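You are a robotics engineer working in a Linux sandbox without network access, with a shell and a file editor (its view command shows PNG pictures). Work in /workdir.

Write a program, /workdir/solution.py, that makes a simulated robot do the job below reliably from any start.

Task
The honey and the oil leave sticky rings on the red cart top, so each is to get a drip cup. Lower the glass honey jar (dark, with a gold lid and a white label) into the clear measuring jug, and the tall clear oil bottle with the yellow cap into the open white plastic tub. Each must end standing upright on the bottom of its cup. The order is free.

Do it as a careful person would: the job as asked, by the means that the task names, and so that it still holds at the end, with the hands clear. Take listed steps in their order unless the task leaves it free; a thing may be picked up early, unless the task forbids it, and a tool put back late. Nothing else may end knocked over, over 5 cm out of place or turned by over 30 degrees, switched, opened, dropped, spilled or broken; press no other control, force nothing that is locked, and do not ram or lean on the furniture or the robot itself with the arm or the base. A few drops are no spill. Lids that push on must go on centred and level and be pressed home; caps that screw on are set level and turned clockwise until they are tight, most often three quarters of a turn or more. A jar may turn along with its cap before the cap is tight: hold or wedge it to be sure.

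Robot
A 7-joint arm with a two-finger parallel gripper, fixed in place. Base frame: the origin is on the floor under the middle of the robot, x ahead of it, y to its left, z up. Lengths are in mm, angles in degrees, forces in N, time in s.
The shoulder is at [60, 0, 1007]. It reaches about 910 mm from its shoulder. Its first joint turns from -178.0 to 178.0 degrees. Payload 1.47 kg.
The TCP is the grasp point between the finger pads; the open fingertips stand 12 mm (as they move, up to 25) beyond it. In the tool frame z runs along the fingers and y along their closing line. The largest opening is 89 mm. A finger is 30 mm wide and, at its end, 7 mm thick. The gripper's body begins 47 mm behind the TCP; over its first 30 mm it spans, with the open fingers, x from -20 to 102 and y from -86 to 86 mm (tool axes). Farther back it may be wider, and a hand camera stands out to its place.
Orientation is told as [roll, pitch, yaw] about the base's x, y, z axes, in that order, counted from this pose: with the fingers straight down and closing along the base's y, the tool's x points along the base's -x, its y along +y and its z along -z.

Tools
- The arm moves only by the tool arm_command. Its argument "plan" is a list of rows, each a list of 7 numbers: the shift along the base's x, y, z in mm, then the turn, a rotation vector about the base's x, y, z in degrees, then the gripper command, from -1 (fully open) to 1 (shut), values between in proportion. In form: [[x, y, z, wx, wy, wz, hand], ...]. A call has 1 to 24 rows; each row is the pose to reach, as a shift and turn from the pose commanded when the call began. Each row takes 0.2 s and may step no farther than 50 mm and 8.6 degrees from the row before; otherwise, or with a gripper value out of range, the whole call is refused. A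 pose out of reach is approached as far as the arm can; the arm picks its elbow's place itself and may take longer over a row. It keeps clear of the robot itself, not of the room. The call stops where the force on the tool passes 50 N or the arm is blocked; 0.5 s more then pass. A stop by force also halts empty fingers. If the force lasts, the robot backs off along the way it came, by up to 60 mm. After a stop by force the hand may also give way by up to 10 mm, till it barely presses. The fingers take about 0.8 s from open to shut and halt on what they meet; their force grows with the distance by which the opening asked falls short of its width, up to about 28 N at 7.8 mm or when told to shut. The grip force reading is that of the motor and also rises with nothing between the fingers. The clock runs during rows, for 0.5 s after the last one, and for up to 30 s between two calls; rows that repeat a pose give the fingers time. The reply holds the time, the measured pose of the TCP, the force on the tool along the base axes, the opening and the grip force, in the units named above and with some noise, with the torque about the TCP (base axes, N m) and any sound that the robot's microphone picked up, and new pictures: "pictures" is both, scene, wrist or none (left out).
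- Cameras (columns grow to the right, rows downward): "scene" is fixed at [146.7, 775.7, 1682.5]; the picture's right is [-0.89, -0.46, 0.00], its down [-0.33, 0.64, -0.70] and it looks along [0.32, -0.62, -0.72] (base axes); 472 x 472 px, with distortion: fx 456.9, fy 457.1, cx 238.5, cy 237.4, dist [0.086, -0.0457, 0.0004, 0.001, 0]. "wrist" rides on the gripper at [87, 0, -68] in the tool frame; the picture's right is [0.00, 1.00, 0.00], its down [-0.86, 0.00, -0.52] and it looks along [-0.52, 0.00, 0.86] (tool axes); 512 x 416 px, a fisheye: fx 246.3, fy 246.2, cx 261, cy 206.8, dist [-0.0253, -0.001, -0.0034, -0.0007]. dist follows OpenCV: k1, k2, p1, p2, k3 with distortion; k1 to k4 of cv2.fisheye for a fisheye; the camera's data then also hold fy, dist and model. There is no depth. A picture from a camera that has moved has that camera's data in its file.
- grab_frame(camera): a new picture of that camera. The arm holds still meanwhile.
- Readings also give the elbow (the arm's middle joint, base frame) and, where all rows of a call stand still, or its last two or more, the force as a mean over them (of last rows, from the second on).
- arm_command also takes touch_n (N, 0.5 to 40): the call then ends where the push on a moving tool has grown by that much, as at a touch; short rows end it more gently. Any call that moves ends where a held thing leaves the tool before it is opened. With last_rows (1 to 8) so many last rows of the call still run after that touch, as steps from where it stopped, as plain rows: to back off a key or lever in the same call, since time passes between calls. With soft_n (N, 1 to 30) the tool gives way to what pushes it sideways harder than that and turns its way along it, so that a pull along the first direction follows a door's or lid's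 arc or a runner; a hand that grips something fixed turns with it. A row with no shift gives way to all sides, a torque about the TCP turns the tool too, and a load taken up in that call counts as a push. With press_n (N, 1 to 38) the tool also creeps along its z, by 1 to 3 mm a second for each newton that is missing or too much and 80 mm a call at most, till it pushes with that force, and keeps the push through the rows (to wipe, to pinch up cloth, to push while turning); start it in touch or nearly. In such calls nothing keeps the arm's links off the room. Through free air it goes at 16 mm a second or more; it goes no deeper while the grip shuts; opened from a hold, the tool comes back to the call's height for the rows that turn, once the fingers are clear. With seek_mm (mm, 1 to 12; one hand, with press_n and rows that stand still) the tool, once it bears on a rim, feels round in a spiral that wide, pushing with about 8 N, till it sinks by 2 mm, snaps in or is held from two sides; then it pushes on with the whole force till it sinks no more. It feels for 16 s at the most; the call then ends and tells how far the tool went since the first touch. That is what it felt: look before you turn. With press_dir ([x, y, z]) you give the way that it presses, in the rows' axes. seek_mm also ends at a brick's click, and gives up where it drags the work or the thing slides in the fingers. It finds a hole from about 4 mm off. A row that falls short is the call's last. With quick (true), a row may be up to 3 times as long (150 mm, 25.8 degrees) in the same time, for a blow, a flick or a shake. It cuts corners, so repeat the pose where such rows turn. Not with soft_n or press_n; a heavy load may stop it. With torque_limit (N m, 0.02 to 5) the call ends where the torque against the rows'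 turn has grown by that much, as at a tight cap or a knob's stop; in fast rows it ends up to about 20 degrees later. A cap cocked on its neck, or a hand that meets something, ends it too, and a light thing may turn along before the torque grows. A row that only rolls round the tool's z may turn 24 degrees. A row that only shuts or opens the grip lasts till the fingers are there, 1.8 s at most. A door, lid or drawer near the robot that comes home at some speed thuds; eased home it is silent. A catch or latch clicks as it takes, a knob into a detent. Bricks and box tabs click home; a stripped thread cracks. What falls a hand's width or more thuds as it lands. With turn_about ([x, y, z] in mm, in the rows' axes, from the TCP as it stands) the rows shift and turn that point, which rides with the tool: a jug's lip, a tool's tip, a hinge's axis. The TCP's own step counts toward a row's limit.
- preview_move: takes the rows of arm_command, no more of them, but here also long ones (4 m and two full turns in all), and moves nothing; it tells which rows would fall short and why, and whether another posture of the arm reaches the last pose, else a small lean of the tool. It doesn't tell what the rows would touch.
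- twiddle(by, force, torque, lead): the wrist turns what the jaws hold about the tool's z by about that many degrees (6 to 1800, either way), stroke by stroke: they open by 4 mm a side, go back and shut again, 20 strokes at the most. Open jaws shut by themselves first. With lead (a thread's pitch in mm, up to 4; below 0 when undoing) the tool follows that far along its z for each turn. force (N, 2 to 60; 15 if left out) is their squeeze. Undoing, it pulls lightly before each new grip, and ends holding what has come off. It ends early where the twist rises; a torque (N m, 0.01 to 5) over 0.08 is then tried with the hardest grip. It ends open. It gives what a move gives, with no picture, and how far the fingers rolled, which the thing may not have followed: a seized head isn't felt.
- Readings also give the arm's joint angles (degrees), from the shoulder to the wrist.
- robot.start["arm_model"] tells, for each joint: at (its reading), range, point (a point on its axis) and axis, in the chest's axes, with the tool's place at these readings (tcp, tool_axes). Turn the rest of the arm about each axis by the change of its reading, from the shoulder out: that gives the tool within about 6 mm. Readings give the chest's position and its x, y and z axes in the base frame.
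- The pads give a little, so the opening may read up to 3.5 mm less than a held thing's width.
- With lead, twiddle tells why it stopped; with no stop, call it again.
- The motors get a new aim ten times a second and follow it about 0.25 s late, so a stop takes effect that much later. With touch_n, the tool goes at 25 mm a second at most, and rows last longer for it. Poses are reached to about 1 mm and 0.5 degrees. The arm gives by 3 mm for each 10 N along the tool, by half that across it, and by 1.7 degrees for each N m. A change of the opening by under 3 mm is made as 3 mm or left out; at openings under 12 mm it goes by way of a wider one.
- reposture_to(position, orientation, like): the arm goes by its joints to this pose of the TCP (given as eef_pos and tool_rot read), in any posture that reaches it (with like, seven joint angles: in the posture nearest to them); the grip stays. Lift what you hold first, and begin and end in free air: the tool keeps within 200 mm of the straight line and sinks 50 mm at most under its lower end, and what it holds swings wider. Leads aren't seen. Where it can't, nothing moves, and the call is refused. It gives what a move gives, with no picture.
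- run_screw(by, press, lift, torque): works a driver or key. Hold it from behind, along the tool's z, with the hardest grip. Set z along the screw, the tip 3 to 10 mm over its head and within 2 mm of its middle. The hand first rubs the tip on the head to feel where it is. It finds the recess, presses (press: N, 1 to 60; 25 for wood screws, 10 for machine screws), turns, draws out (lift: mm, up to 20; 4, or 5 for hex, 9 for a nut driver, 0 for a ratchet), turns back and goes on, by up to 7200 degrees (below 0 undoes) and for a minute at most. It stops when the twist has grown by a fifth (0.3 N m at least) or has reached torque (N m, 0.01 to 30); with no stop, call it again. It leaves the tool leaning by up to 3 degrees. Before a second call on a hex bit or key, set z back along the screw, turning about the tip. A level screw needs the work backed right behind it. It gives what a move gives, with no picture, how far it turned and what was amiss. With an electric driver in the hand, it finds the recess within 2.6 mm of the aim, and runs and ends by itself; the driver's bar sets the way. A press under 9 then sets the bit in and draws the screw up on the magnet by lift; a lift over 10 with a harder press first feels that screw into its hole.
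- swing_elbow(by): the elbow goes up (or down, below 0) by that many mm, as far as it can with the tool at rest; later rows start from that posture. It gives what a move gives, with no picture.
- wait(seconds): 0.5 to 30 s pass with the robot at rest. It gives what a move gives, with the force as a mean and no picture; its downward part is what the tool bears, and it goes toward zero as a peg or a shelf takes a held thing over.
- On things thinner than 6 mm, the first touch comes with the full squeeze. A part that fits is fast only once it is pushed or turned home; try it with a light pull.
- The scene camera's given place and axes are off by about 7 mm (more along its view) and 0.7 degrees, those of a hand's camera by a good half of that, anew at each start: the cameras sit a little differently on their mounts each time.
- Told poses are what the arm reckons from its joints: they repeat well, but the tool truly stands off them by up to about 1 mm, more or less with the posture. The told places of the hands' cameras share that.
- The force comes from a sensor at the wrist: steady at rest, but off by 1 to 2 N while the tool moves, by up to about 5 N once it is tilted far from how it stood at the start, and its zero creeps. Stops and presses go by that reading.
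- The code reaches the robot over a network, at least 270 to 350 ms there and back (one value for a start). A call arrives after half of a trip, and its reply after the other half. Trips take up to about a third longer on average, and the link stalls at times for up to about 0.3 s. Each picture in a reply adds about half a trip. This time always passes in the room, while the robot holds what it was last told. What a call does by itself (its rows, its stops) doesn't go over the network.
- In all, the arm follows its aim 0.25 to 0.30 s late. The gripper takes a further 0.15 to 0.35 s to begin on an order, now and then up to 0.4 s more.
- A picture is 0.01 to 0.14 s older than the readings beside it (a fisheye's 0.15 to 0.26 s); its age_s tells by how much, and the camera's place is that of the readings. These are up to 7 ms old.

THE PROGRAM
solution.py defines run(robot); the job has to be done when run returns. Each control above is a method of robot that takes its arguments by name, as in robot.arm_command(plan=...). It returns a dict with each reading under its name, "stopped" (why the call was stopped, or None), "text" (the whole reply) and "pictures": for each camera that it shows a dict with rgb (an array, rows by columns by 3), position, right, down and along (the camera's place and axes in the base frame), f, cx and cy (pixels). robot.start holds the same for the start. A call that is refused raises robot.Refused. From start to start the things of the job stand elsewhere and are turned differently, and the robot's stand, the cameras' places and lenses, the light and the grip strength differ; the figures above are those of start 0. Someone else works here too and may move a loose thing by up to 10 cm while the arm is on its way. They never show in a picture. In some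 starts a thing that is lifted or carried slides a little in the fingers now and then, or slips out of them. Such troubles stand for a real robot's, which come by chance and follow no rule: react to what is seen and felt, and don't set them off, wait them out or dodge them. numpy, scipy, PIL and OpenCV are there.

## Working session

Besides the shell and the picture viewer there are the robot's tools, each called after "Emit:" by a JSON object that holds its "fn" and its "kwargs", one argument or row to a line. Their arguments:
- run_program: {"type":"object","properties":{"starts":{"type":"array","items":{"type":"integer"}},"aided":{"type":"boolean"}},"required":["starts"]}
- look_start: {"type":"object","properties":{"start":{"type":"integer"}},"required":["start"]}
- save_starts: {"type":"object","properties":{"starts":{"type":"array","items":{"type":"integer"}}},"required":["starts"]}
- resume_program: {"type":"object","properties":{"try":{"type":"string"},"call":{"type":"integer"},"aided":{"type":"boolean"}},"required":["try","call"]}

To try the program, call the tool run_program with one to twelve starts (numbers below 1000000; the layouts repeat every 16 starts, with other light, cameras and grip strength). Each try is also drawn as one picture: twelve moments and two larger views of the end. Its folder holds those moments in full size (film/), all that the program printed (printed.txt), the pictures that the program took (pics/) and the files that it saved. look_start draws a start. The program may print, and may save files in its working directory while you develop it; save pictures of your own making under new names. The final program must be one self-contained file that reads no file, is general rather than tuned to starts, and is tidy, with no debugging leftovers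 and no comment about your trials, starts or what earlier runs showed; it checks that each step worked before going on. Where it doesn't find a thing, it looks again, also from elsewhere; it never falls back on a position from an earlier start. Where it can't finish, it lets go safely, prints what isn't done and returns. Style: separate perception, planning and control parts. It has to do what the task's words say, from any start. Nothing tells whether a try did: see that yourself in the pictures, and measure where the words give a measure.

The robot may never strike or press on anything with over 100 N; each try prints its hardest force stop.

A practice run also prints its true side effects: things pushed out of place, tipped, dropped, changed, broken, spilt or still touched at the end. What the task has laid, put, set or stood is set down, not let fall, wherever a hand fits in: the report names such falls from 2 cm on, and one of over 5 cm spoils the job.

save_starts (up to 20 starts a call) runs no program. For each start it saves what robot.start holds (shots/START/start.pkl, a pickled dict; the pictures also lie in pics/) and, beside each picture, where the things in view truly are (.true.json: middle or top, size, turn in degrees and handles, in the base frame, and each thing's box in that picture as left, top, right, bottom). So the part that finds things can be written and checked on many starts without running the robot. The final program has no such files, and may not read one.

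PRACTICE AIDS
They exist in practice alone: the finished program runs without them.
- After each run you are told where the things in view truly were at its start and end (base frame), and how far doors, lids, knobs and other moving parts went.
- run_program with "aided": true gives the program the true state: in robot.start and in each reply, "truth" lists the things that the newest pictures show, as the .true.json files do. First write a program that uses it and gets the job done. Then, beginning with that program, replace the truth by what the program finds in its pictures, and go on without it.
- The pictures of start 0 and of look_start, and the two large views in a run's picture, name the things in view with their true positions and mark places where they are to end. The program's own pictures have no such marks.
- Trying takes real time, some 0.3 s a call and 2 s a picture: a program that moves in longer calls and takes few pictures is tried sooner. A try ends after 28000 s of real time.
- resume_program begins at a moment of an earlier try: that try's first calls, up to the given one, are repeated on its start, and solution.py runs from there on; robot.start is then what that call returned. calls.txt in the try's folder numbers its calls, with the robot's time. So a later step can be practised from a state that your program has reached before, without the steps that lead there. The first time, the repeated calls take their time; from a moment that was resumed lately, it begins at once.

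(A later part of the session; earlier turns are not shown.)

```bash
cd /workdir && cat dev/p0.py dev/p1.py
```

```text
"""Stand the honey jar in the measuring jug and the oil bottle in the white tub.

Lengths are in mm, angles in degrees and forces in N; places are in the base frame.
"""
import itertools
from dataclasses import dataclass, replace

import cv2
import numpy as np
from scipy import ndimage, optimize
from scipy.spatial.transform import Rotation

# ======================================================================================
# The things, the robot and some geometry
# ======================================================================================

CART_TOP = 860.0
SHOULDER = np.array([60.0, 0.0, 1007.0])
FINGERS_DOWN = np.diag([-1.0, 1.0, -1.0])
FULL_GAP = 89.0
UP = np.array([0.0, 0.0, 1.0])


@dataclass(frozen=True)
class Kind:
    """A round thing that stands upright and is recognised by its top: a rim or a lid."""
    name: str
    height: float
    top_radius: float
    body_radius: float
    yellowness: tuple           # the range of View.yellow within its top
    edge_layer: str             # the layer of a View in which its top's outline is sharpest
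    skirt: float = 0.0          # how far its top's colour reaches down the side
    weight: float = 0.0         # 0 for a cup, which is never lifted


JAR = Kind('honey jar', 99.0, 29.4, 35.0, (0.12, 0.52), 'gold', skirt=2.0, weight=5.0)
BOTTLE = Kind('oil bottle', 269.0, 17.6, 41.0, (0.42, 1.0), 'yellow', skirt=15.0, weight=9.5)
JUG = Kind('measuring jug', 145.0, 61.2, 61.0, (-0.2, 0.2), 'light')
TUB = Kind('white tub', 100.0, 59.1, 59.0, (-0.2, 0.25), 'light')
CUP_OF = {JAR: JUG, BOTTLE: TUB}
CUP_FLOOR = 4.0
SPOUT_LENGTH, SPOUT_HALF_ANGLE, HANDLE_LENGTH = 12.0, 30.0, 43.0


class Trouble(Exception):
    """A step did not work."""


def turn(axis, angle):
    return Rotation.from_euler(axis, angle, degrees=True).as_matrix()


def wrap(angle):
    return (angle + 180.0) % 360.0 - 180.0


def unit(angle):
    """Level unit vectors that point along these angles."""
    angle = np.radians(angle)
    return np.stack([np.cos(angle), np.sin(angle), np.zeros_like(angle)], -1)


def at_height(place, z):
    xy = np.asarray(place, float)[..., :2]
    return np.concatenate([xy, np.broadcast_to(z, xy.shape[:-1])[..., None]], -1)


def apart(a, b):
    """The level distance between places."""
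    return np.linalg.norm(np.asarray(a)[..., :2] - np.asarray(b)[..., :2], axis=-1)


def azimuth(place):
    place = np.asarray(place)
    return np.degrees(np.arctan2(place[..., 1] - SHOULDER[1], place[..., 0] - SHOULDER[0]))


def polar(angle, distance, z):
    """The place at this azimuth and distance from the shoulder's axis."""
    return at_height(SHOULDER + distance * unit(angle), z)


def square_grid(centre, half, step):
    ticks = np.arange(-half, half + step / 2, step)
    return np.stack(np.meshgrid(centre[0] + ticks, centre[1] + ticks, indexing='ij'), -1)


def level_rings(centre, z, inner, outer):
    """Points on level rings, by direction and radius."""
    return at_height(centre, z) + unit(np.arange(0.0, 360.0, 10.0))[:, None] * np.linspace(inner, outer, 6)[:, None]


@dataclass(frozen=True, eq=False)
class Pose:
    """The TCP's place and the tool's axes, as columns."""
    at: np.ndarray
    axes: np.ndarray

    @staticmethod
    def of(at, swivel=0.0, lean=0.0):
        """Fingers down and leaning toward the camera's side, which faces outward at no swivel."""
        axes = turn('z', azimuth(at) + swivel) @ turn('y', -lean) @ turn('z', 180.0) @ FINGERS_DOWN
        return Pose(np.asarray(at, float), axes)

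    @property
    def heading(self):
        return np.degrees(np.arctan2(self.axes[1, 0], self.axes[0, 0]))

    @property
    def swivel(self):
        return wrap(self.heading - azimuth(self.at))

    @property
    def lean(self):
        return np.degrees(np.arcsin(self.axes[2, 0]))

    def shifted(self, by):
        return Pose(self.at + by, self.axes)

    def backed(self, distance):
        return self.shifted(-distance * self.axes[:, 2])

    def raised_to(self, z):
        return Pose(at_height(self.at, z), self.axes)

    def to_base(self, points):
        return self.at + np.asarray(points) @ self.axes.T

    def to_tool(self, points):
        return (np.asarray(points) - self.at) @ self.axes

    def turn_to(self, other):
        return Rotation.from_matrix(other.axes @ self.axes.T).as_rotvec(degrees=True)


# ======================================================================================
# Perception
# ======================================================================================

class View:
    """One picture, its colour layers and the camera that took it."""

    def __init__(self, picture, mount_error=None):
        self.lens = {key: picture[key] for key in ('f', 'fy', 'cx', 'cy', 'dist', 'model')}
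        self.told_at = np.array(picture['position'], float)
        self.told_axes = np.array([picture['right'], picture['down'], picture['along']], float).T
        self.mount_error = np.zeros(6) if mount_error is None else mount_error
        rgb = cv2.GaussianBlur(np.asarray(picture['rgb'], np.float32), (0, 0), 0.6)
        r, g, b = cv2.split(rgb)
        level = rgb.max(2) + 15.0
        self.red = (r - np.maximum(g, b)) / level
        self.yellow = (np.minimum(r, g) - b) / level
        self.gold = 0.5 * np.log(np.maximum(2.0 * g - 1.5 * b, 0.0) + 25.0)
        self.light = np.log(g + 20.0)
        self.bare_top = cv2.erode((self.red > 0.4).astype(np.float32), cv2.getStructuringElement(cv2.MORPH_ELLIPSE, (7, 7)))
        self.usable = np.ones(g.shape, np.float32)
        if self.lens['model'] == 'fisheye':
            rows, columns = np.indices(g.shape)
            self.usable[np.hypot(columns - self.lens['cx'], rows - self.lens['cy']) > 1.03 * self.lens['f']] = 0.0

    def camera(self, error=None):
        """The camera's place and axes, corrected by its mount's error: a shift and a turn."""
        error = self.mount_error if error is None else error
        twist = Rotation.from_rotvec(error[3:], degrees=True).as_matrix()
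        return self.told_at + self.told_axes @ error[:3], self.told_axes @ twist

    def pixels(self, points):
        at, axes = self.camera()
        x, y, z = np.moveaxis((np.asarray(points, float) - at) @ axes, -1, 0)
        k = self.lens['dist']
        if self.lens['model'] == 'fisheye':
            off_axis = np.hypot(x, y) + 1e-9
            angle = np.minimum(np.arctan2(off_axis, z), 1.5)
            scale = angle * np.polyval([k[3], k[2], k[1], k[0], 1.0], angle ** 2) / off_axis
        else:
            z = np.maximum(z, 1.0)
            scale = np.polyval([k[4], k[1], k[0], 1.0], np.minimum((x * x + y * y) / z ** 2, 1.0)) / z
        return np.stack([self.lens['f'] * scale * x + self.lens['cx'],
                         self.lens['fy'] * scale * y + self.lens['cy']], -1)

    def pixel_size(self, point):
        return np.linalg.norm(self.camera()[0] - point) / self.lens['f']

    def sample(self, points, *layers):
        """Whether the picture shows each of a table of points, and the layers' values there."""
        pixels = self.pixels(points).astype(np.float32)
        seen = cv2.remap(self.usable, pixels, None, cv2.INTER_LINEAR) > 0.99
        return (seen, *(cv2.remap(layer, pixels, None, cv2.INTER_LINEAR, borderMode=cv2.BORDER_REPLICATE)
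                        for layer in layers))

    def hide(self, points):
        """Ignore the part of the picture that the convex body of these points covers."""
        cv2.fillConvexPoly(self.usable, cv2.convexHull(np.round(self.pixels(points)).astype(np.int32)), 0.0)

    def hide_hand(self, pose, gap):
        finger = [(x * half, y, z) for x in np.linspace(-1.0, 1.0, 5)
                  for half, y, z in ((17, 0, 25), (17, 10, 25), (20, 0, -45), (22, 48, -45), (22, 26, -8))]
        for side in (-1, 1):
            self.hide(pose.to_base((np.array(finger) + [0, gap / 2, 0]) * [1, side, 1]))
        self.usable[int(0.87 * len(self.usable)):] = 0.0


def ring_kernel(inner, outer, step):
    """A ring's weights, which sum to 1, and the direction of each cell from its middle."""
    cells = square_grid((0.0, 0.0), np.ceil(outer / step) * step, step)
    distance = np.linalg.norm(cells, axis=-1)
    ring = ((distance >= inner) & (distance <= outer)).astype(np.float32)
    return ring / ring.sum(), np.arctan2(cells[..., 1], cells[..., 0]).astype(np.float32)


def correlate(layer, kernel):
    return cv2.filter2D(layer.astype(np.float32), -1, kernel, borderType=cv2.BORDER_CONSTANT)


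def top_scores(view, kind, top, grid):
    """How much each cell looks like the middle of a yellow lid, or of a cup's rim."""
    step = grid[1, 0, 0] - grid[0, 0, 0]
    seen, yellow, light = view.sample(at_height(grid, top), view.yellow, view.light)
    radius = kind.top_radius
    if kind.weight:
        yellow = np.clip((yellow - 0.08) / 0.15, 0.0, 1.0) * seen
        disc, _ = ring_kernel(0.0, 0.9 * radius, step)
        around, _ = ring_kernel(radius + 8.0, radius + 20.0, step)
        return correlate(yellow, disc) - correlate(yellow, around)
    dx, dy = np.gradient(light)
    slope = np.hypot(dx, dy) + 1e-6
    weight = ndimage.binary_erosion(seen) / (slope * (slope + 0.06))
    ring, direction = ring_kernel(radius - 5.0, radius + 2.0, step)
    score = (correlate(weight * (dx * dx - dy * dy), ring * np.cos(2 * direction))
             + correlate(weight * 2 * dx * dy, ring * np.sin(2 * direction)))
    return 1.5 * score / np.maximum(correlate(seen, ring), 0.6)


@dataclass(eq=False)
class Sighting:
    """The ray from a camera to the middle of a thing's top, in the camera's axes."""
    view: View
    ray: np.ndarray
    top: float
    quality: float
    doubt: float

    def line(self, error=None):
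        at, axes = self.view.camera(error)
        return at, axes @ self.ray / np.linalg.norm(self.ray)

    def place(self, error=None):
        at, along = self.line(error)
        return (at + along * (self.top - at[2]) / along[2])[:2]


def edge_slopes(view, kind, top, centre, angles, radii):
    """How much the top's colour falls off outward per pixel, by angle and radius.

    On the camera's side the outline is the lower edge of the top's skirt.
    """
    outward = unit(angles)
    toward_camera = outward[:, :2] @ (view.camera()[0][:2] - centre) > kind.top_radius
    levels = top - np.where(toward_camera, kind.skirt, 0.0)
    points = at_height(centre, 0.0) + radii[:, None] * outward[:, None] + levels[:, None, None] * UP
    seen, values = view.sample(points, getattr(view, kind.edge_layer))
    cells_per_pixel = view.pixel_size(at_height(centre, top)) / (radii[1] - radii[0])
    slopes = -ndimage.gaussian_filter1d(values, 0.6 * cells_per_pixel, axis=1, order=1, mode='nearest')
    return slopes * cells_per_pixel * seen, seen[:, len(radii) // 2]


def colour_fits(view, kind, top, centre):
    seen, red, yellow = view.sample(level_rings(centre, top, 0.0, 0.85 * kind.top_radius), view.red, view.yellow)
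    return (seen.any() and kind.yellowness[0] < np.median(yellow[seen]) < kind.yellowness[1]
            and red[seen].mean() < 0.38)


def fit_top(view, kind, top, guess):
    """Fit the outline of a thing's top near a guess; None if the view shows no such outline."""
    angles = np.arange(0.0, 360.0, 4.0)
    design = np.column_stack([unit(angles)[:, :2], np.ones(len(angles))])
    centre = np.array(guess[:2], float)
    pixel = view.pixel_size(at_height(centre, top))
    tolerance = 0.4 + 0.4 * pixel
    for span in np.array([4.0, 2.5, 2.5]) + 2.0 * pixel:
        offsets = np.linspace(-span, span, 61)
        slopes, seen = edge_slopes(view, kind, top, centre, angles, kind.top_radius + offsets)
        edge = offsets[slopes.argmax(1)]
        found = seen & (slopes.max(1) > 0.02) & (np.abs(edge) < 0.9 * span)
        if found.mean() < 0.35:
            return None
        fit = np.zeros(3)
        for scale in (4.0, 2.0, 1.5, 1.0, 1.0):
            weights = found / (1.0 + ((edge - design @ fit) / (scale * tolerance)) ** 2)
            fit = np.linalg.lstsq(design * weights[:, None], edge * weights, rcond=None)[0]
        centre += fit[:2]
    on_circle = np.mean(found & (np.abs(edge - design @ fit) < 1.5 * tolerance))
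    quality = on_circle / max(seen.mean(), 0.7)
    if quality < 0.48 or abs(fit[2]) > 3.0 or not colour_fits(view, kind, top, centre):
        return None
    at, axes = view.camera()
    ray = at_height(centre, top) - at
    slant = np.linalg.norm(ray) / abs(ray[2])
    return Sighting(view, ray @ axes, top, quality, (0.3 + 0.25 * pixel * slant ** 2) / on_circle ** 1.5)


def sight(view, kind, top, around, reach):
    """Everything within reach of a place that looks, in this view, like the top of this kind."""
    grid = square_grid(around, reach + kind.top_radius + 20.0, 3.0)
    score = top_scores(view, kind, top, grid) * (apart(grid, around) <= reach)
    peaks = (score > 0.3) & (score == ndimage.maximum_filter(score, 9))
    sightings = []
    for guess in grid[peaks][np.argsort(-score[peaks])[:12]]:
        sighting = fit_top(view, kind, top, guess)
        if sighting and all(apart(sighting.place(), other.place()) > 10.0 for other in sightings):
            sightings.append(sighting)
    return sightings


def stands_on_cart(sighting, kind):
    foot = level_rings(sighting.place(), CART_TOP, kind.body_radius, kind.body_radius + 60.0)
    seen, red = sighting.view.sample(foot, sighting.view.red)
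    return np.sum(seen & (red > 0.3)) > 0.15 * seen.sum()


class Track:
    """The sightings of one thing at one place."""

    def __init__(self, sightings):
        self.sightings = list(sightings)

    def place(self, error=None):
        return np.average([s.place(error) for s in self.sightings], axis=0,
                          weights=[s.doubt ** -2 for s in self.sightings])

    def misfits(self, error):
        place = self.place(error)
        return np.concatenate([(s.place(error) - place) / s.doubt for s in self.sightings])

    def crossing(self):
        """The point nearest to all rays, which owes nothing to the height that the top should have."""
        lines = [(at, (np.eye(3) - np.outer(along, along)) / s.doubt ** 2)
                 for s in self.sightings for at, along in [s.line()]]
        return np.linalg.lstsq(sum(across for _, across in lines), sum(across @ at for at, across in lines),
                               rcond=None)[0]


def best_track(views, kind, top, around, reach, on_cart=True):
    """The place at which the views best agree to see this kind; None if no two do."""
    sightings = [s for view in views for s in sight(view, kind, top, around, reach)
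                 if not on_cart or stands_on_cart(s, kind)]
    best, best_support = None, 0.09
    for seed in sightings:
        track = Track(s for s in sightings if apart(s.place(), seed.place()) < 6.0 + min(s.doubt + seed.doubt, 10.0))
        outline = level_rings(track.place(), top, 0.0, kind.top_radius)
        witnesses = sum(view.sample(outline)[0].mean() > 0.9 for view in views)
        support = (sum(s.quality ** 2 * np.exp(-0.1 * s.doubt) for s in track.sightings)
                   / (max(witnesses, len(track.sightings)) + 2.0))
        if len(track.sightings) >= 2 and support > best_support:
            best, best_support = track, support
    return best


def spout_direction(track):
    """The direction in which the jug's rim bulges out to its spout."""
    angles = np.arange(0.0, 360.0, 2.0)
    offsets = np.arange(-4.0, 20.0, 0.5)
    beside = np.arange(-SPOUT_HALF_ANGLE, SPOUT_HALF_ANGLE + 1.0, 2.0)
    bulge = np.searchsorted(offsets, SPOUT_LENGTH * np.cos(np.radians(90.0 * beside / SPOUT_HALF_ANGLE)) ** 2 - 0.25)
    rows = (np.arange(len(angles))[:, None] + (beside / 2).astype(int)) % len(angles)
    score = np.zeros(len(angles))
    for s in track.sightings:
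        slopes, _ = edge_slopes(s.view, JUG, s.top, s.place(), angles, JUG.top_radius + offsets)
        edges = ndimage.maximum_filter1d(np.clip(slopes, 0.0, 0.15), 3, axis=1)
        score += (edges[rows, bulge] - edges[rows, bulge[0]]).mean(1) / s.doubt
    return angles[score.argmax()]


def cart_azimuths(views):
    """The range of azimuths in which these views show the red top within the arm's reach."""
    grid = square_grid(SHOULDER, 800.0, 10.0)
    red = np.any([seen & (bare > 0.9) for view in views
                  for seen, bare in [view.sample(at_height(grid, CART_TOP), view.bare_top)]], axis=0)
    red = ndimage.binary_opening(red, iterations=2) & (apart(grid, SHOULDER) < 760.0)
    return np.percentile(azimuth(grid[red]), [2.0, 99.0]) if red.sum() > 100 else None


class Clutter:
    """The room over the cart that no picture shows to be empty.

    A ray that ends on the red top has passed through air. What no such ray crosses counts as
    solid up to the height of the cooking gear, and so does all that lies under its low parts.
    """
    STEP, LOW, GEAR_TOP = 10.0, 1015.0, 1085.0

    def __init__(self, views):
        self.grid = square_grid(SHOULDER, 1000.0, self.STEP)
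        self.levels = np.arange(CART_TOP + 15.0, 1200.0, self.STEP)
        votes = sum(self.red_behind(view, CART_TOP)[1] for view in views)
        sure = ndimage.binary_opening(votes >= 2, iterations=2)
        self.bare = ndimage.binary_closing((votes >= 1) & ndimage.binary_dilation(sure, iterations=5))
        cart = np.zeros(self.bare.shape, np.uint8)
        if self.bare.any():
            cv2.fillConvexPoly(cart, cv2.convexHull(cv2.findNonZero(self.bare.astype(np.uint8))), 1)
        self.inland = cv2.erode(cart, np.ones((5, 5)))
        covered = ~ndimage.binary_dilation(self.bare, iterations=3)
        self.solid = np.zeros((*cart.shape, len(self.levels)), bool)
        for k, z in enumerate(self.levels[self.levels <= self.GEAR_TOP]):
            blocked, empty = np.any([self.red_behind(view, z, self.inland) for view in views], axis=0)
            self.solid[..., k] = (cart > 0) & ~empty & (blocked | covered)
        low = self.levels <= self.LOW
        self.solid[..., low] = np.logical_or.accumulate(self.solid[..., low][..., ::-1], axis=-1)[..., ::-1]

    def red_behind(self, view, z, cart=None):
        """The cells at this height whose rays should end on the cart, and those that end on red."""
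        seen, bare = view.sample(at_height(self.grid, z), view.bare_top)
        red = seen & (bare > 0.9)
        if cart is not None:
            at, _ = view.camera()
            ends = at[:2] + (self.grid - at[:2]) * (at[2] - CART_TOP) / max(at[2] - z, 1.0)
            cells = ((ends - self.grid[0, 0]) / self.STEP)[..., ::-1].astype(np.float32)
            seen &= cv2.remap(cart, cells, None, cv2.INTER_NEAREST) > 0
        return seen, red


class Scene:
    """Where the things stand. All sightings together also calibrate the hand camera's mount."""
    MOUNT_DOUBT = np.array([3.0, 3.0, 4.0, 0.35, 0.35, 0.35])

    def __init__(self):
        self.mount_error = np.zeros(6)
        self.views, self.tracks, self.current = [], [], {}

    def place(self, kind):
        return self.current[kind].place()

    def add_view(self, picture, pose, gap, held_points=None):
        view = View(picture, self.mount_error)
        view.hide_hand(pose, gap)
        if held_points is not None:
            view.hide(held_points)
        self.views.append(view)
        return view

    def calibrate(self):
        def misfits(error):
            return np.concatenate([error / self.MOUNT_DOUBT] + [track.misfits(error) for track in self.tracks])
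        self.mount_error[:] = optimize.least_squares(misfits, self.mount_error, loss='soft_l1', max_nfev=12).x

    def adopt(self, kind, track):
        self.current[kind] = track
        self.tracks.append(track)
        self.calibrate()

    def find(self, kind, views, around=SHOULDER, reach=880.0):
        """Look for a thing on the cart afresh."""
        track = best_track(views, kind, CART_TOP + kind.height, around, reach)
        if track:
            self.adopt(kind, track)
        return track is not None

    def confirm(self, kind, view):
        """Whether the view shows the thing about where it was; if so, its place is refined."""
        track = self.current[kind]
        top, place = track.sightings[0].top, track.place()
        sightings = [s for s in (fit_top(view, kind, top, place), *sight(view, kind, top, place, 12.0)) if s]
        if not sightings:
            return False
        sighting = min(sightings, key=lambda s: s.doubt)
        track.sightings.append(sighting)
        self.calibrate()
        if apart(sighting.place(), track.place()) > 2.0 + 2.0 * sighting.doubt:
            self.adopt(kind, Track([track.sightings.pop()]))
        return True
```

```bash
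cd /workdir && cat dev/p2.py dev/dbg.py
```

```text
# ======================================================================================
# Planning
# ======================================================================================

FREE_HEIGHT = 1200.0        # with the TCP this high, the empty hand passes over everything
CARRY_LIFT = 160.0          # a thing lifted this far passes over the jug's rim
FETCH_LIFT = 18.0
LID_GRIP_HEIGHT = 968.5     # the fingertips just cover the lid, so that they reach deep into the jug
BODY_GRIP_HEIGHT = 922.0
CAP_MIDDLE, CAP_SETBACK = 1122.0, 13.0
AMPLE_ROOM, ENOUGH_ROOM = 32.0, 15.0
SPOUT_SHIFT = 4.0           # toward the spout the rim leaves the knuckles more room

# Spheres (x, y, z, radius) in the tool frame; a finger's y counts from its pad.
FINGER_SPHERES = np.array([[0, 4, 6, 15], [0, 10, -20, 18], [0, 22, -55, 22]], float)
BODY_SPHERES = np.array([[0, 20, -78, 38], [0, -20, -78, 38], [0, 15, -115, 42], [0, -15, -115, 42],
                         [-30, 0, -92, 30], [93, 0, -72, 31], [60, 0, -100, 22],
                         [0, 0, -160, 52], [0, 0, -205, 47], [0, 0, -250, 47]], float)


@dataclass(frozen=True, eq=False)
class Grasp:
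    """How a thing that stands at a place is taken."""
    kind: Kind
    place: np.ndarray
    pose: Pose
    width: float
    opening: float
    standoff: float         # the approach along the fingers begins this far back
    lift: float

    @property
    def entry(self):
        return self.pose.backed(self.standoff)

    @property
    def lifted(self):
        return self.pose.shifted(self.lift * UP)

    def moved_to(self, place):
        return replace(self, place=place, pose=self.pose.shifted(at_height(place - self.place, 0.0)))

    def pose_over(self, place, lift, swivel=None):
        """The pose that holds the thing upright, with its foot this high over a place."""
        axes = Pose.of(at_height(place, 0.0), self.pose.swivel if swivel is None else swivel, self.pose.lean).axes
        return Pose(at_height(place, CART_TOP + lift) - axes @ self.pose.to_tool(at_height(self.place, CART_TOP)), axes)

    def held_points(self, pose):
        """The outline of the held thing when the tool has this pose."""
        kind = self.kind
        shoulder = kind.height - 2.0 * (kind.body_radius - kind.top_radius) - 10.0
        rings = [level_rings(self.place, CART_TOP + z, radius, radius)[::3, 0] for z, radius in
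                 ((0.0, kind.body_radius), (shoulder / 2, kind.body_radius), (shoulder, kind.body_radius),
                  (kind.height, kind.top_radius))]
        return pose.to_base(self.pose.to_tool(np.concatenate(rings)))


def wrist_centre(pose):
    flange = pose.at - 247.0 * pose.axes[:, 2]
    inward = SHOULDER - flange
    inward -= pose.axes[:, 2] * (inward @ pose.axes[:, 2])
    return flange + 76.0 * inward / (np.linalg.norm(inward) + 1e-9)


def reachable(*poses):
    return all(200.0 < np.linalg.norm(wrist_centre(pose) - SHOULDER) < 636.0 for pose in poses)


def between(a, b, share, curved=False):
    """A pose on the way from a to b: straight, or curved round the shoulder's axis."""
    def mix(first, last):
        return first + share * (last - first)
    at = mix(a.at, b.at)
    if curved:
        at = polar(mix(azimuth(a.at), azimuth(b.at)), mix(apart(a.at, SHOULDER), apart(b.at, SHOULDER)), at[2])
    swing = wrap(azimuth(b.at) - azimuth(a.at)) + b.swivel - a.swivel
    return Pose.of(at, a.heading + share * swing - azimuth(at), mix(a.lean, b.lean))


def way(*poses):
    """Poses at short intervals along straight moves through these poses."""
    steps = [poses[0]]
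    for a, b in zip(poses, poses[1:]):
        count = int(max(np.linalg.norm(b.at - a.at) / 22.0, abs(b.swivel - a.swivel) / 12.0)) + 1
        steps += [between(a, b, (k + 1) / count) for k in range(count)]
    return steps


class Room:
    """The free room round the jar: the clutter, with the other things put in by their shapes."""

    def __init__(self, clutter, places, spout):
        self.clutter = clutter
        grid, solid = clutter.grid, clutter.solid.copy()
        shapes = [(place, kind.body_radius, kind.height + CUP_FLOOR) for kind, place in places.items() if kind != JAR]
        shapes += [(places[JUG] + length * unit(spout)[:2], radius, JUG.height) for length, radius in
                   ((JUG.body_radius - 8.0, 20.0), (-JUG.body_radius - HANDLE_LENGTH / 2, HANDLE_LENGTH / 2))]
        for place, radius, _ in [(places[JAR], JAR.body_radius, 0.0), *shapes]:
            solid[apart(grid, place) < radius + 20.0] = False
        parts, _ = ndimage.label(ndimage.binary_dilation(solid, np.ones((3, 3, 3))))
        footprints = ndimage.binary_opening(solid[..., 0] & solid[..., 3])
        solid &= np.isin(parts, parts[..., 0][footprints])
        for place, radius, height in shapes:
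            solid[apart(grid, place) < radius] |= clutter.levels < CART_TOP + height - 5.0
        self.distance = (ndimage.distance_transform_edt(~solid) - 0.5) * clutter.STEP

    def distances(self, points):
        origin = at_height(self.clutter.grid[0, 0], self.clutter.levels[0])
        return ndimage.map_coordinates(self.distance, (points - origin).T / self.clutter.STEP, order=1, mode='nearest')

    def clearance(self, poses, gap, grasp=None):
        """The least room that the hand, and the thing of a grasp, have at these poses."""
        fingers = FINGER_SPHERES + [0.0, gap / 2, 0.0, 0.0]
        spheres = np.concatenate([fingers, fingers * [1, -1, 1, 1], BODY_SPHERES])
        centres = np.array([[*pose.to_base(spheres[:, :3]), wrist_centre(pose)] for pose in poses])
        radii = np.tile([*spheres[:, 3], 60.0], len(poses))
        centres = centres.reshape(-1, 3)
        room = (np.minimum(self.distances(centres), centres[:, 2] - CART_TOP) - radii).min()
        if grasp:
            held = self.distances(np.concatenate([grasp.held_points(pose) for pose in poses]))
            room = min(room, held.min() + 10.0)     # its place and shape are known better than the hand's
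        return room

    def grasp_clearance(self, grasp):
        above = grasp.entry.raised_to(max(grasp.entry.at[2], LID_GRIP_HEIGHT + CARRY_LIFT))
        if not reachable(above, grasp.pose, grasp.lifted):
            return -np.inf
        return self.clearance(way(above, grasp.entry, grasp.pose, grasp.lifted), grasp.opening)

    def open_spots(self, jar, nearest, farthest, reach):
        """Places well inside the bare top and near the jar, the most open ones first."""
        grid = self.clutter.grid
        bare = self.clutter.bare | (apart(grid, jar) < JAR.body_radius + 15.0)
        spots = grid[::2, ::2][ndimage.distance_transform_edt(bare)[::2, ::2] * self.clutter.STEP >= 60.0]
        spots = spots[(apart(spots, SHOULDER) > nearest) & (apart(spots, SHOULDER) < farthest) & (apart(spots, jar) < reach)]
        openness = np.minimum(self.distances(at_height(spots, CART_TOP + JUG.height)), 135.0)
        return spots[np.argsort(0.15 * apart(spots, jar) - openness)]


def jug_target(jug, spout):
    """Where the jar goes in the jug, and the swivel at which the fingers close along the spout."""
    return jug + SPOUT_SHIFT * unit(spout)[:2], (spout - azimuth(jug)) % 180.0 - 90.0


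def plan_lid_grasp(room, jar, jug, spout):
    """The best upright grasp of the lid that leads to the jug, and the room that it has."""
    target, last_swivel = jug_target(jug, spout)
    best, best_room, best_merit = None, -np.inf, -np.inf
    for swivel in np.arange(-120.0, 121.0, 15.0):
        pose = Pose.of(at_height(jar, LID_GRIP_HEIGHT), swivel)
        grasp = Grasp(JAR, jar, pose, 59.0, 76.0, CARRY_LIFT, CARRY_LIFT)
        free = room.grasp_clearance(grasp)
        if free > 0.0:
            carry = way(grasp.pose, grasp.lifted, grasp.pose_over(target, CARRY_LIFT, last_swivel))
            free = min(free, room.clearance(carry, grasp.width, grasp))
        merit = min(free, AMPLE_ROOM) - 0.03 * abs(swivel - last_swivel) - 0.02 * abs(swivel)
        if merit > best_merit:
            best, best_room, best_merit = grasp, free, merit
    return best, best_room


def plan_fetch(room, jar, jug, spout):
    """For a jar that can't be lifted where it stands: a slanting grasp and a low way to an open spot.

    Gives the grasp, the places that the jar passes and the room that all of it has.
    """
    grasps = [Grasp(JAR, jar, Pose.of(at_height(jar, BODY_GRIP_HEIGHT), swivel, lean), 69.0, FULL_GAP, 130.0, FETCH_LIFT)
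              for lean in (35.0, 45.0, 55.0) for swivel in np.arange(-75.0, 76.0, 15.0)]
    grasps = sorted(((min(room.grasp_clearance(grasp), AMPLE_ROOM), grasp) for grasp in grasps),
                    key=lambda pair: 0.05 * abs(pair[1].pose.swivel) + 0.05 * abs(pair[1].pose.lean - 45.0) - pair[0])
    detours = [[], *([spot] for spot in room.open_spots(jar, 0.0, np.inf, 90.0)[:1])]
    best = None, [], -np.inf
    for spot in room.open_spots(jar, 300.0, 575.0, 400.0)[:6]:
        onward = plan_lid_grasp(room, spot, jug, spout)[1]
        for (free, grasp), detour in itertools.product(grasps[:4], detours):
            if min(free, onward) > best[2] + 2.0:
                carry = [grasp.lifted, *(grasp.pose_over(place, FETCH_LIFT) for place in (*detour, spot))]
                leave = replace(grasp, place=spot, pose=grasp.pose_over(spot, 0.0))
                free = min(free, onward, room.grasp_clearance(leave), room.clearance(way(*carry), grasp.width, grasp))
                if free > best[2] + 2.0 and reachable(*carry):
                    best = grasp, [*detour, spot], free
    return best


def plan_cap_grasp(bottle, tub):
    """A grasp of the bottle's cap that leans enough for the arm to lift it straight up."""
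    for lean in (45.0, 50.0, 55.0, 60.0, 65.0, 40.0, 35.0, 30.0):
        pose = Pose.of(at_height(bottle, CAP_MIDDLE), 0.0, lean).backed(CAP_SETBACK)
        grasp = Grasp(BOTTLE, bottle, pose, 32.0, 70.0, 110.0, CARRY_LIFT)
        if reachable(grasp.pose, grasp.lifted, grasp.pose_over(tub, CARRY_LIFT), grasp.pose_over(tub, 0.0)):
            return grasp
    return None


def survey_poses(azimuths, outer):
    """A sweep over the cart, with the camera turned farther out and nearer in by turns."""
    angles = np.linspace(*azimuths, int(abs(azimuths[1] - azimuths[0]) / 14.0) + 2)
    distance, z, leans = (440.0, 1270.0, (25.0, 45.0)) if outer else (290.0, 1280.0, (46.0, 30.0))
    return [Pose.of(polar(angle, distance, z), 0.0, leans[k % 2]) for k, angle in enumerate(angles)]


def overhead_poses(kind, place, spread=110.0):
    """Poses from which the empty hand's camera looks down on a place, from its left to its right."""
    z = max(FREE_HEIGHT, CART_TOP + kind.height + 120.0)
    poses = []
    for side, back in ((1.0, 60.0), (0.0, 20.0), (-1.0, 60.0)):
        distance = max(apart(place, SHOULDER) - back - (80.0 if kind == BOTTLE else 0.0), 280.0)
        angle = azimuth(place) + side * np.degrees(spread / distance)
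        while not reachable(Pose.of(polar(angle, distance, z), 0.0, 35.0)):
            distance -= 10.0
        poses.append(Pose.of(polar(angle, distance, z), 0.0, 35.0))
    return poses



# ---- development harness (not part of the final program) ----
import pickle as _pickle, functools as _ft, traceback as _tb
_LOG = []; _TR = {}; _OUT = open('trace.txt', 'w')
_NAMES = {'honey jar': 'jar', 'measuring jug': 'jug', 'water tub': 'tub', 'sunflower oil bottle': 'bot'}
def _say(*a):
    print(*a, file=_OUT, flush=True)
class _Proxy:
    def __init__(s, robot):
        s._r = robot; s.start = robot.start; s.Refused = robot.Refused; s.n = 0; s._note('start', {}, robot.start)
    def _note(s, name, kw, r):
        _LOG.append((name, kw, r))
        for t in r.get('truth', []) or []:
            if t['name'] in _NAMES:
                n = _NAMES[t['name']]; v = [*t['centre'], t['yaw']]
                if n not in _TR or np.abs(np.subtract(v, _TR[n])).max() > 1.5: _say('      TRUTH', n, v, t.get('size'))
                _TR[n] = v
        if 'eef_pos' in r:
            _say(f"   #{s.n} {name} n={len(kw.get('plan', []))} t={r['t']} p={r['eef_pos']} F={r['ft_force']} gap={r['finger_gap']} q={[round(x) for x in r['joint angles']]} {(r['stopped'] or '')[:70]}")
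        else: _say(f"   #{s.n} {name} {kw}")
    def __getattr__(s, name):
        def call(**kw):
            s.n += 1
            r = getattr(s._r, name)(**kw); s._note(name, kw, r); return r
        return call
def _short(x):
    if isinstance(x, Kind): return x.name
    if isinstance(x, Grasp): return f'Grasp({np.round(x.place,1)} sw={x.pose.swivel:.0f} lean={x.pose.lean:.0f})'
    if isinstance(x, Pose): return f'Pose({np.round(x.at,1)} sw={x.swivel:.0f} lean={x.lean:.0f})'
    if isinstance(x, Track): return f'Track({np.round(x.place(),1)} n={len(x.sightings)} z={x.crossing()[2]:.1f} q={[round(s.quality,2) for s in x.sightings]})'
    if isinstance(x, (tuple, list)): return '(' + ' '.join(map(_short, x[:4])) + ')'
    if isinstance(x, (np.ndarray, float)): return str(np.round(x, 1))
    if isinstance(x, (bool, np.bool_, type(None), str, int)): return str(x)
    return ''
def _trace(f, pre=False, extra=None):
    @_ft.wraps(f)
    def g(*a, **k):
        if pre: _say('>>', f.__name__, *map(_short, a))
        r = f(*a, **k)
        _say('<<', f.__name__, *([] if pre else map(_short, a)), '->', _short(r), extra(*a) if extra else '')
        return r
    return g
for _n in ('survey', 'locate', 'pick', 'set_down', 'recover', 'sight_cup', 'stands_in_cup'):
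    setattr(Job, _n, _trace(getattr(Job, _n), True))
Scene.confirm = _trace(Scene.confirm, extra=lambda s, k, v: f'{np.round(s.place(k),1)} last {np.round(s.current[k].sightings[-1].place(),1)} q={s.current[k].sightings[-1].quality:.2f} d={s.current[k].sightings[-1].doubt:.2f} n={len(s.current[k].sightings)}')
best_track = _trace(best_track); plan_cap_grasp = _trace(plan_cap_grasp)
_plg = plan_lid_grasp; _pf = plan_fetch
def plan_fetch(*a):
    global plan_lid_grasp
    keep = plan_lid_grasp; plan_lid_grasp = _plg
    try: r = _pf(*a)
    finally: plan_lid_grasp = keep
    _say('<< plan_fetch', _short(r)); return r
plan_lid_grasp = _trace(_plg)
_print = print
def print(*a, **k):
    _print(*a, **k)
    if 'file' not in k: _print('PRINT', *a, file=_OUT, flush=True)
_run = run
def run(robot):
    try: _run(_Proxy(robot))
    except Exception:
        _say(_tb.format_exc()); raise
    finally: _pickle.dump(_LOG, open('calls.pkl', 'wb'))
```

```bash
cd /workdir && cat dev/p3.py
```

```text
# ======================================================================================
# Control
# ======================================================================================

class Arm:
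    """Moves and readings. A move that does not end as asked raises Trouble."""
    ROW_TIME, MOST_ROWS = 0.2, 24

    def __init__(self, robot):
        self.robot, self.reading, self.grip = robot, robot.start, -1.0

    @property
    def pose(self):
        axes = Rotation.from_euler('xyz', self.reading['tool_rot'], degrees=True).as_matrix() @ FINGERS_DOWN
        return Pose(np.array(self.reading['eef_pos'], float), axes)

    @property
    def gap(self):
        return self.reading['finger_gap']

    def picture(self, camera):
        return self.robot.grab_frame(camera=camera)['pictures'][camera]

    def send(self, rows, **options):
        try:
            self.reading = self.robot.arm_command(plan=[[*map(float, row), self.grip] for row in rows], **options)
        except self.robot.Refused as refusal:
            raise Trouble(f'a move was refused: {refusal}') from refusal
        return self.reading['stopped']

    def follow(self, poses, **options):
        """Go through these poses, a row each; tells why the arm stopped early, if it did."""
        for first in range(0, len(poses), self.MOST_ROWS):
            start = self.pose
            stop = self.send([[*(pose.at - start.at), *start.turn_to(pose)]
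                              for pose in poses[first:first + self.MOST_ROWS]], **options)
            if stop:
                return stop
        return None

    def check_arrival(self, goal, stop):
        if stop:
            raise Trouble(f'the arm stopped: {stop}')
        if np.linalg.norm(self.pose.at - goal.at) > 5.0 or np.linalg.norm(self.pose.turn_to(goal)) > 3.0:
            raise Trouble('the arm fell short of its goal')

    def move(self, goal, speed=140.0, curved=False):
        """A move through free air that starts and ends gently."""
        start = self.pose
        coarse = [between(start, goal, share, curved) for share in np.linspace(0.0, 1.0, 9)]
        length = sum(np.linalg.norm(b.at - a.at) for a, b in zip(coarse, coarse[1:]))
        swing = sum(np.linalg.norm(a.turn_to(b)) for a, b in zip(coarse, coarse[1:]))
        count = int(max(length / (speed * self.ROW_TIME), swing / 5.2)) + 2
        shares = 0.5 - 0.5 * np.cos(np.pi * np.arange(1, count + 1) / count)
        self.check_arrival(goal, self.follow([between(start, goal, share, curved) for share in shares]))

    def feel(self, goal, force, step=5.0):
        """Go straight and slowly toward a goal; tells whether a touch ended the move."""
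        start = self.pose
        count = int(np.linalg.norm(goal.at - start.at) / step) + 1
        stop = self.follow([between(start, goal, (k + 1) / count) for k in range(count)], touch_n=force)
        if stop and 'as much as was asked' in stop:
            return True
        self.check_arrival(goal, stop)
        return False

    def creep(self, goal):
        """Go straight and slowly to a goal where nothing should be in the way."""
        if self.feel(goal, 5.0):
            raise Trouble('the hand met something on its way')

    def set_fingers(self, gap):
        self.grip = 1.0 - 2.0 * gap / FULL_GAP
        self.send([[0.0] * 6] * 3)

    def lift_force(self):
        self.reading = self.robot.wait(seconds=0.5)
        return self.reading['ft_force'][2]

    def unfold(self):
        """From any start, come to a posture with the elbow up and the camera facing outward."""
        start = self.pose
        angle = azimuth(start.at)
        home = Pose.of(polar(angle, 290.0, 1290.0), 0.0, 15.0)
        roll = -self.reading['joint angles'][6]
        self.follow([Pose(start.at + share * (home.at - start.at), start.axes) for share in np.linspace(0.1, 1.0, 10)])
        self.follow([Pose(home.at, start.axes @ turn('z', share * roll))
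                     for share in np.linspace(0.0, 1.0, int(abs(roll) / 8.0) + 2)[1:]])
        self.move(home)
        orientation = Rotation.from_matrix(home.axes @ FINGERS_DOWN).as_euler('xyz', degrees=True)
        try:
            self.reading = self.robot.reposture_to(position=home.at.tolist(), orientation=orientation.tolist(),
                                                   like=[float(angle), -35.0, 0.0, 100.0, 0.0, 100.0, 0.0])
        except self.robot.Refused:
            self.reading = self.robot.swing_elbow(by=150.0)


class Job:
    """Looks, plans, moves and checks, and starts a thing's transfer afresh when a step fails."""
    ATTEMPTS = 7

    def __init__(self, robot):
        self.arm, self.scene = Arm(robot), Scene()
        self.start_views = [View(picture) for picture in robot.start['pictures'].values()]
        self.held = None        # the grasp of the thing in the hand
        self.way_out = []       # poses that lead from a tight place back to free air

    # ---- looking ----

    def look(self):
        pose = self.arm.pose
        return self.scene.add_view(self.arm.picture('wrist'), pose, self.arm.gap,
                                   self.held.held_points(pose) if self.held else None)

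    def look_from(self, poses):
        """Take pictures from a line of poses, beginning at its nearer end."""
        if apart(poses[-1].at, self.arm.pose.at) < apart(poses[0].at, self.arm.pose.at):
            poses = poses[::-1]
        views = []
        for pose in poses:
            self.arm.move(pose, curved=True)
            views.append(self.look())
        return views

    def survey(self, kinds):
        """Search the whole cart for these things, and again from elsewhere for those not found."""
        azimuths = cart_azimuths(self.start_views + self.scene.views)
        sweeps = [(azimuths, False), (azimuths, True)] if azimuths is not None else []
        views = []
        for azimuths, outer in [*sweeps, ((-130.0, 130.0), False)]:
            views += self.look_from(survey_poses(azimuths, outer))
            kinds = [kind for kind in kinds if not self.scene.find(kind, views)]
            if not kinds:
                break

    def locate(self, kind):
        """Look at a thing from above; if it is no longer there, search near by and then everywhere."""
        for attempt in range(2):
            if kind not in self.scene.current or attempt:
                self.scene.current.pop(kind, None)
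                self.survey([kind])
            if kind in self.scene.current:
                place = self.scene.place(kind)
                views = self.look_from(overhead_poses(kind, place))
                confirmed = [self.scene.confirm(kind, view) for view in views]
                if sum(confirmed) >= 2 and confirmed[-1]:
                    return
                views = views[1:] + self.look_from(overhead_poses(kind, place, 50.0)[::2])
                if self.scene.find(kind, views, place, 170.0):
                    return
        raise Trouble(f'the {kind.name} was not found')

    def still_there(self, kind):
        if not self.scene.confirm(kind, self.look()):
            raise Trouble(f'the {kind.name} is no longer where it was')
        return self.scene.place(kind)

    def stands_in_cup(self, kind):
        """Whether the pictures show the thing upright on the bottom of its cup."""
        cup = CUP_OF[kind]
        place, top = self.scene.place(cup), CART_TOP + CUP_FLOOR + kind.height
        views = self.look_from(overhead_poses(kind, place, 130.0))
        thing = best_track(views, kind, top, place, 140.0, on_cart=False)
        if thing is None:
            return False
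        self.scene.current[kind] = thing
        middle = thing.crossing()
        rims = [s for view in views for s in sight(view, cup, CART_TOP + cup.height, middle, 20.0)]
        return bool(rims) and apart(Track(rims).place(), middle) < 16.0 and abs(middle[2] - top) < 7.0

    # ---- handling ----

    def check_hold(self):
        grasp = self.held
        if abs(self.arm.gap - grasp.width) > 4.5:
            raise Trouble(f'the {grasp.kind.name} is not in the fingers')

    def carry(self, goal, speed=90.0):
        self.arm.move(goal, speed)
        self.check_hold()

    def pick(self, grasp):
        """Close in on a thing, looking again at each stage, and lift it."""
        arm, kind = self.arm, grasp.kind
        arm.move(grasp.entry.raised_to(max(grasp.entry.at[2], LID_GRIP_HEIGHT + CARRY_LIFT)))
        self.way_out = [arm.pose]
        arm.set_fingers(grasp.opening)
        if arm.pose.at[2] > grasp.entry.at[2] + 5.0:
            arm.creep(grasp.entry)
            self.way_out.insert(0, arm.pose)
        for distance in (60.0, 0.0):
            grasp = grasp.moved_to(self.still_there(kind))
            arm.creep(grasp.pose.backed(distance))
        if apart(self.still_there(kind), grasp.place) > 5.0:
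            raise Trouble(f'the {kind.name} is not between the fingers')
        empty = arm.lift_force()
        arm.set_fingers(0.0)
        self.held = grasp
        self.check_hold()
        self.carry(grasp.pose.shifted(FETCH_LIFT * UP), 30.0)
        if empty - arm.lift_force() < 0.5 * kind.weight:
            raise Trouble(f'the hand does not bear the weight of the {kind.name}')
        if grasp.lift > FETCH_LIFT:
            self.carry(grasp.lifted, 50.0)

    def set_down(self, pose, opening):
        """Lower the held thing until it stands, about at this pose, and let go of it."""
        arm, grasp = self.arm, self.held
        near = pose.shifted(18.0 * UP)
        if arm.pose.at[2] > near.at[2] + 3.0 and arm.feel(near, 3.0):
            raise Trouble(f'the {grasp.kind.name} met something on its way down')
        if not arm.feel(pose.shifted(-8.0 * UP), 0.6 * grasp.kind.weight, step=1.2):
            raise Trouble(f'the {grasp.kind.name} found nothing to stand on')
        self.check_hold()
        arm.set_fingers(opening)
        self.held = None
        self.way_out = [arm.pose.backed(grasp.standoff)]
        self.withdraw()

    def withdraw(self):
        """Take the empty hand out of a tight place and up into free air."""
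        arm = self.arm
        while self.way_out:
            arm.move(self.way_out.pop(0), 60.0)
        pose = arm.pose
        if pose.at[2] < LID_GRIP_HEIGHT + CARRY_LIFT - 5.0:
            arm.move(pose.raised_to(LID_GRIP_HEIGHT + CARRY_LIFT))
        arm.set_fingers(FULL_GAP)

    def recover(self):
        """Put back what the hand still holds, and get clear."""
        arm, grasp = self.arm, self.held
        if grasp and abs(arm.gap - grasp.width) <= 4.5:
            if apart(arm.pose.at, grasp.pose.at) > 5.0:
                self.carry(arm.pose.raised_to(grasp.lifted.at[2]))
                self.carry(grasp.lifted)
            self.set_down(grasp.pose, grasp.opening)
            return
        if grasp:
            self.held = None
            if apart(arm.pose.at, grasp.pose.at) > 5.0 or arm.pose.at[2] > grasp.entry.at[2]:
                self.way_out = []
            arm.set_fingers(min(grasp.opening, grasp.width + 5.0))
        self.withdraw()

    # ---- the two transfers ----

    def sight_cup(self, cup, pose_for):
        """With the thing in hand, look at its cup, and follow the cup if it has been moved."""
        for _ in range(3):
            place = self.scene.place(cup)
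            self.carry(pose_for(place))
            views = [self.look()]
            if self.scene.confirm(cup, views[0]):
                return
            here = self.arm.pose
            for shift in ((-50.0, 0.0), (0.0, 70.0), (0.0, -70.0)):
                pose = here.shifted(shift[0] * unit(here.heading) + shift[1] * unit(here.heading + 90.0))
                pose = pose.raised_to(max(here.at[2], FREE_HEIGHT + 10.0))
                if reachable(pose):
                    self.carry(pose)
                    views.append(self.look())
            if not self.scene.find(cup, views, place, 150.0):
                break
        raise Trouble(f'the {cup.name} is no longer where it was')

    def move_jar(self):
        scene = self.scene
        self.locate(JUG)
        self.locate(JAR)
        jar, jug, spout = scene.place(JAR), scene.place(JUG), spout_direction(scene.current[JUG])
        room = Room(Clutter(scene.views[-20:]), {kind: scene.place(kind) for kind in scene.current}, spout)
        grasp, free = plan_lid_grasp(room, jar, jug, spout)
        if free < ENOUGH_ROOM:
            fetch, places, fetch_free = plan_fetch(room, jar, jug, spout)
            if fetch_free > max(free + 5.0, 0.0):
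                self.pick(fetch)
                for place in places:
                    self.carry(self.held.pose_over(place, FETCH_LIFT), 60.0)
                self.set_down(self.held.pose_over(places[-1], 0.0), fetch.opening)
                scene.find(JAR, self.look_from(overhead_poses(JAR, places[-1])), places[-1], 120.0)
                return False
        if free < 0.0:
            raise Trouble('there is no room to take the honey jar')
        self.pick(grasp)

        def over_jug(place, lift=CARRY_LIFT):
            target, swivel = jug_target(place, spout_direction(scene.current[JUG]))
            return self.held.pose_over(target, lift, swivel)

        self.sight_cup(JUG, over_jug)
        self.carry(over_jug(scene.place(JUG)))
        self.set_down(over_jug(scene.place(JUG), CUP_FLOOR), grasp.width + 5.0)
        return True

    def move_bottle(self):
        scene = self.scene
        self.locate(TUB)
        self.locate(BOTTLE)
        grasp = plan_cap_grasp(scene.place(BOTTLE), scene.place(TUB))
        if grasp is None:
            raise Trouble('the oil bottle or the tub is out of reach')
        self.pick(grasp)
        side = np.sign(wrap(azimuth(grasp.place) - azimuth(scene.place(TUB)))) or 1.0

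        def beside_tub(place):
            return self.held.pose_over(place, CARRY_LIFT).shifted(150.0 * unit(azimuth(place) + 90.0 * side))

        self.sight_cup(TUB, beside_tub)
        self.carry(self.held.pose_over(scene.place(TUB), CARRY_LIFT))
        self.set_down(self.held.pose_over(scene.place(TUB), CUP_FLOOR), grasp.opening)
        return True

    def stand_in_cup(self, kind):
        transfer = self.move_jar if kind == JAR else self.move_bottle
        for _ in range(self.ATTEMPTS):
            try:
                if transfer() and self.stands_in_cup(kind):
                    return True
            except Trouble as trouble:
                print(f'{kind.name}: {trouble}')
                self.recover()
        return False

    def run(self):
        self.arm.unfold()
        self.survey([TUB, JUG, BOTTLE, JAR])
        for kind, cup in CUP_OF.items():
            done = self.stand_in_cup(kind)
            print(f'The {kind.name} stands in the {cup.name}.' if done else
                  f'Not done: the {kind.name} is not in the {cup.name}.')


def run(robot):
    Job(robot).run()
```

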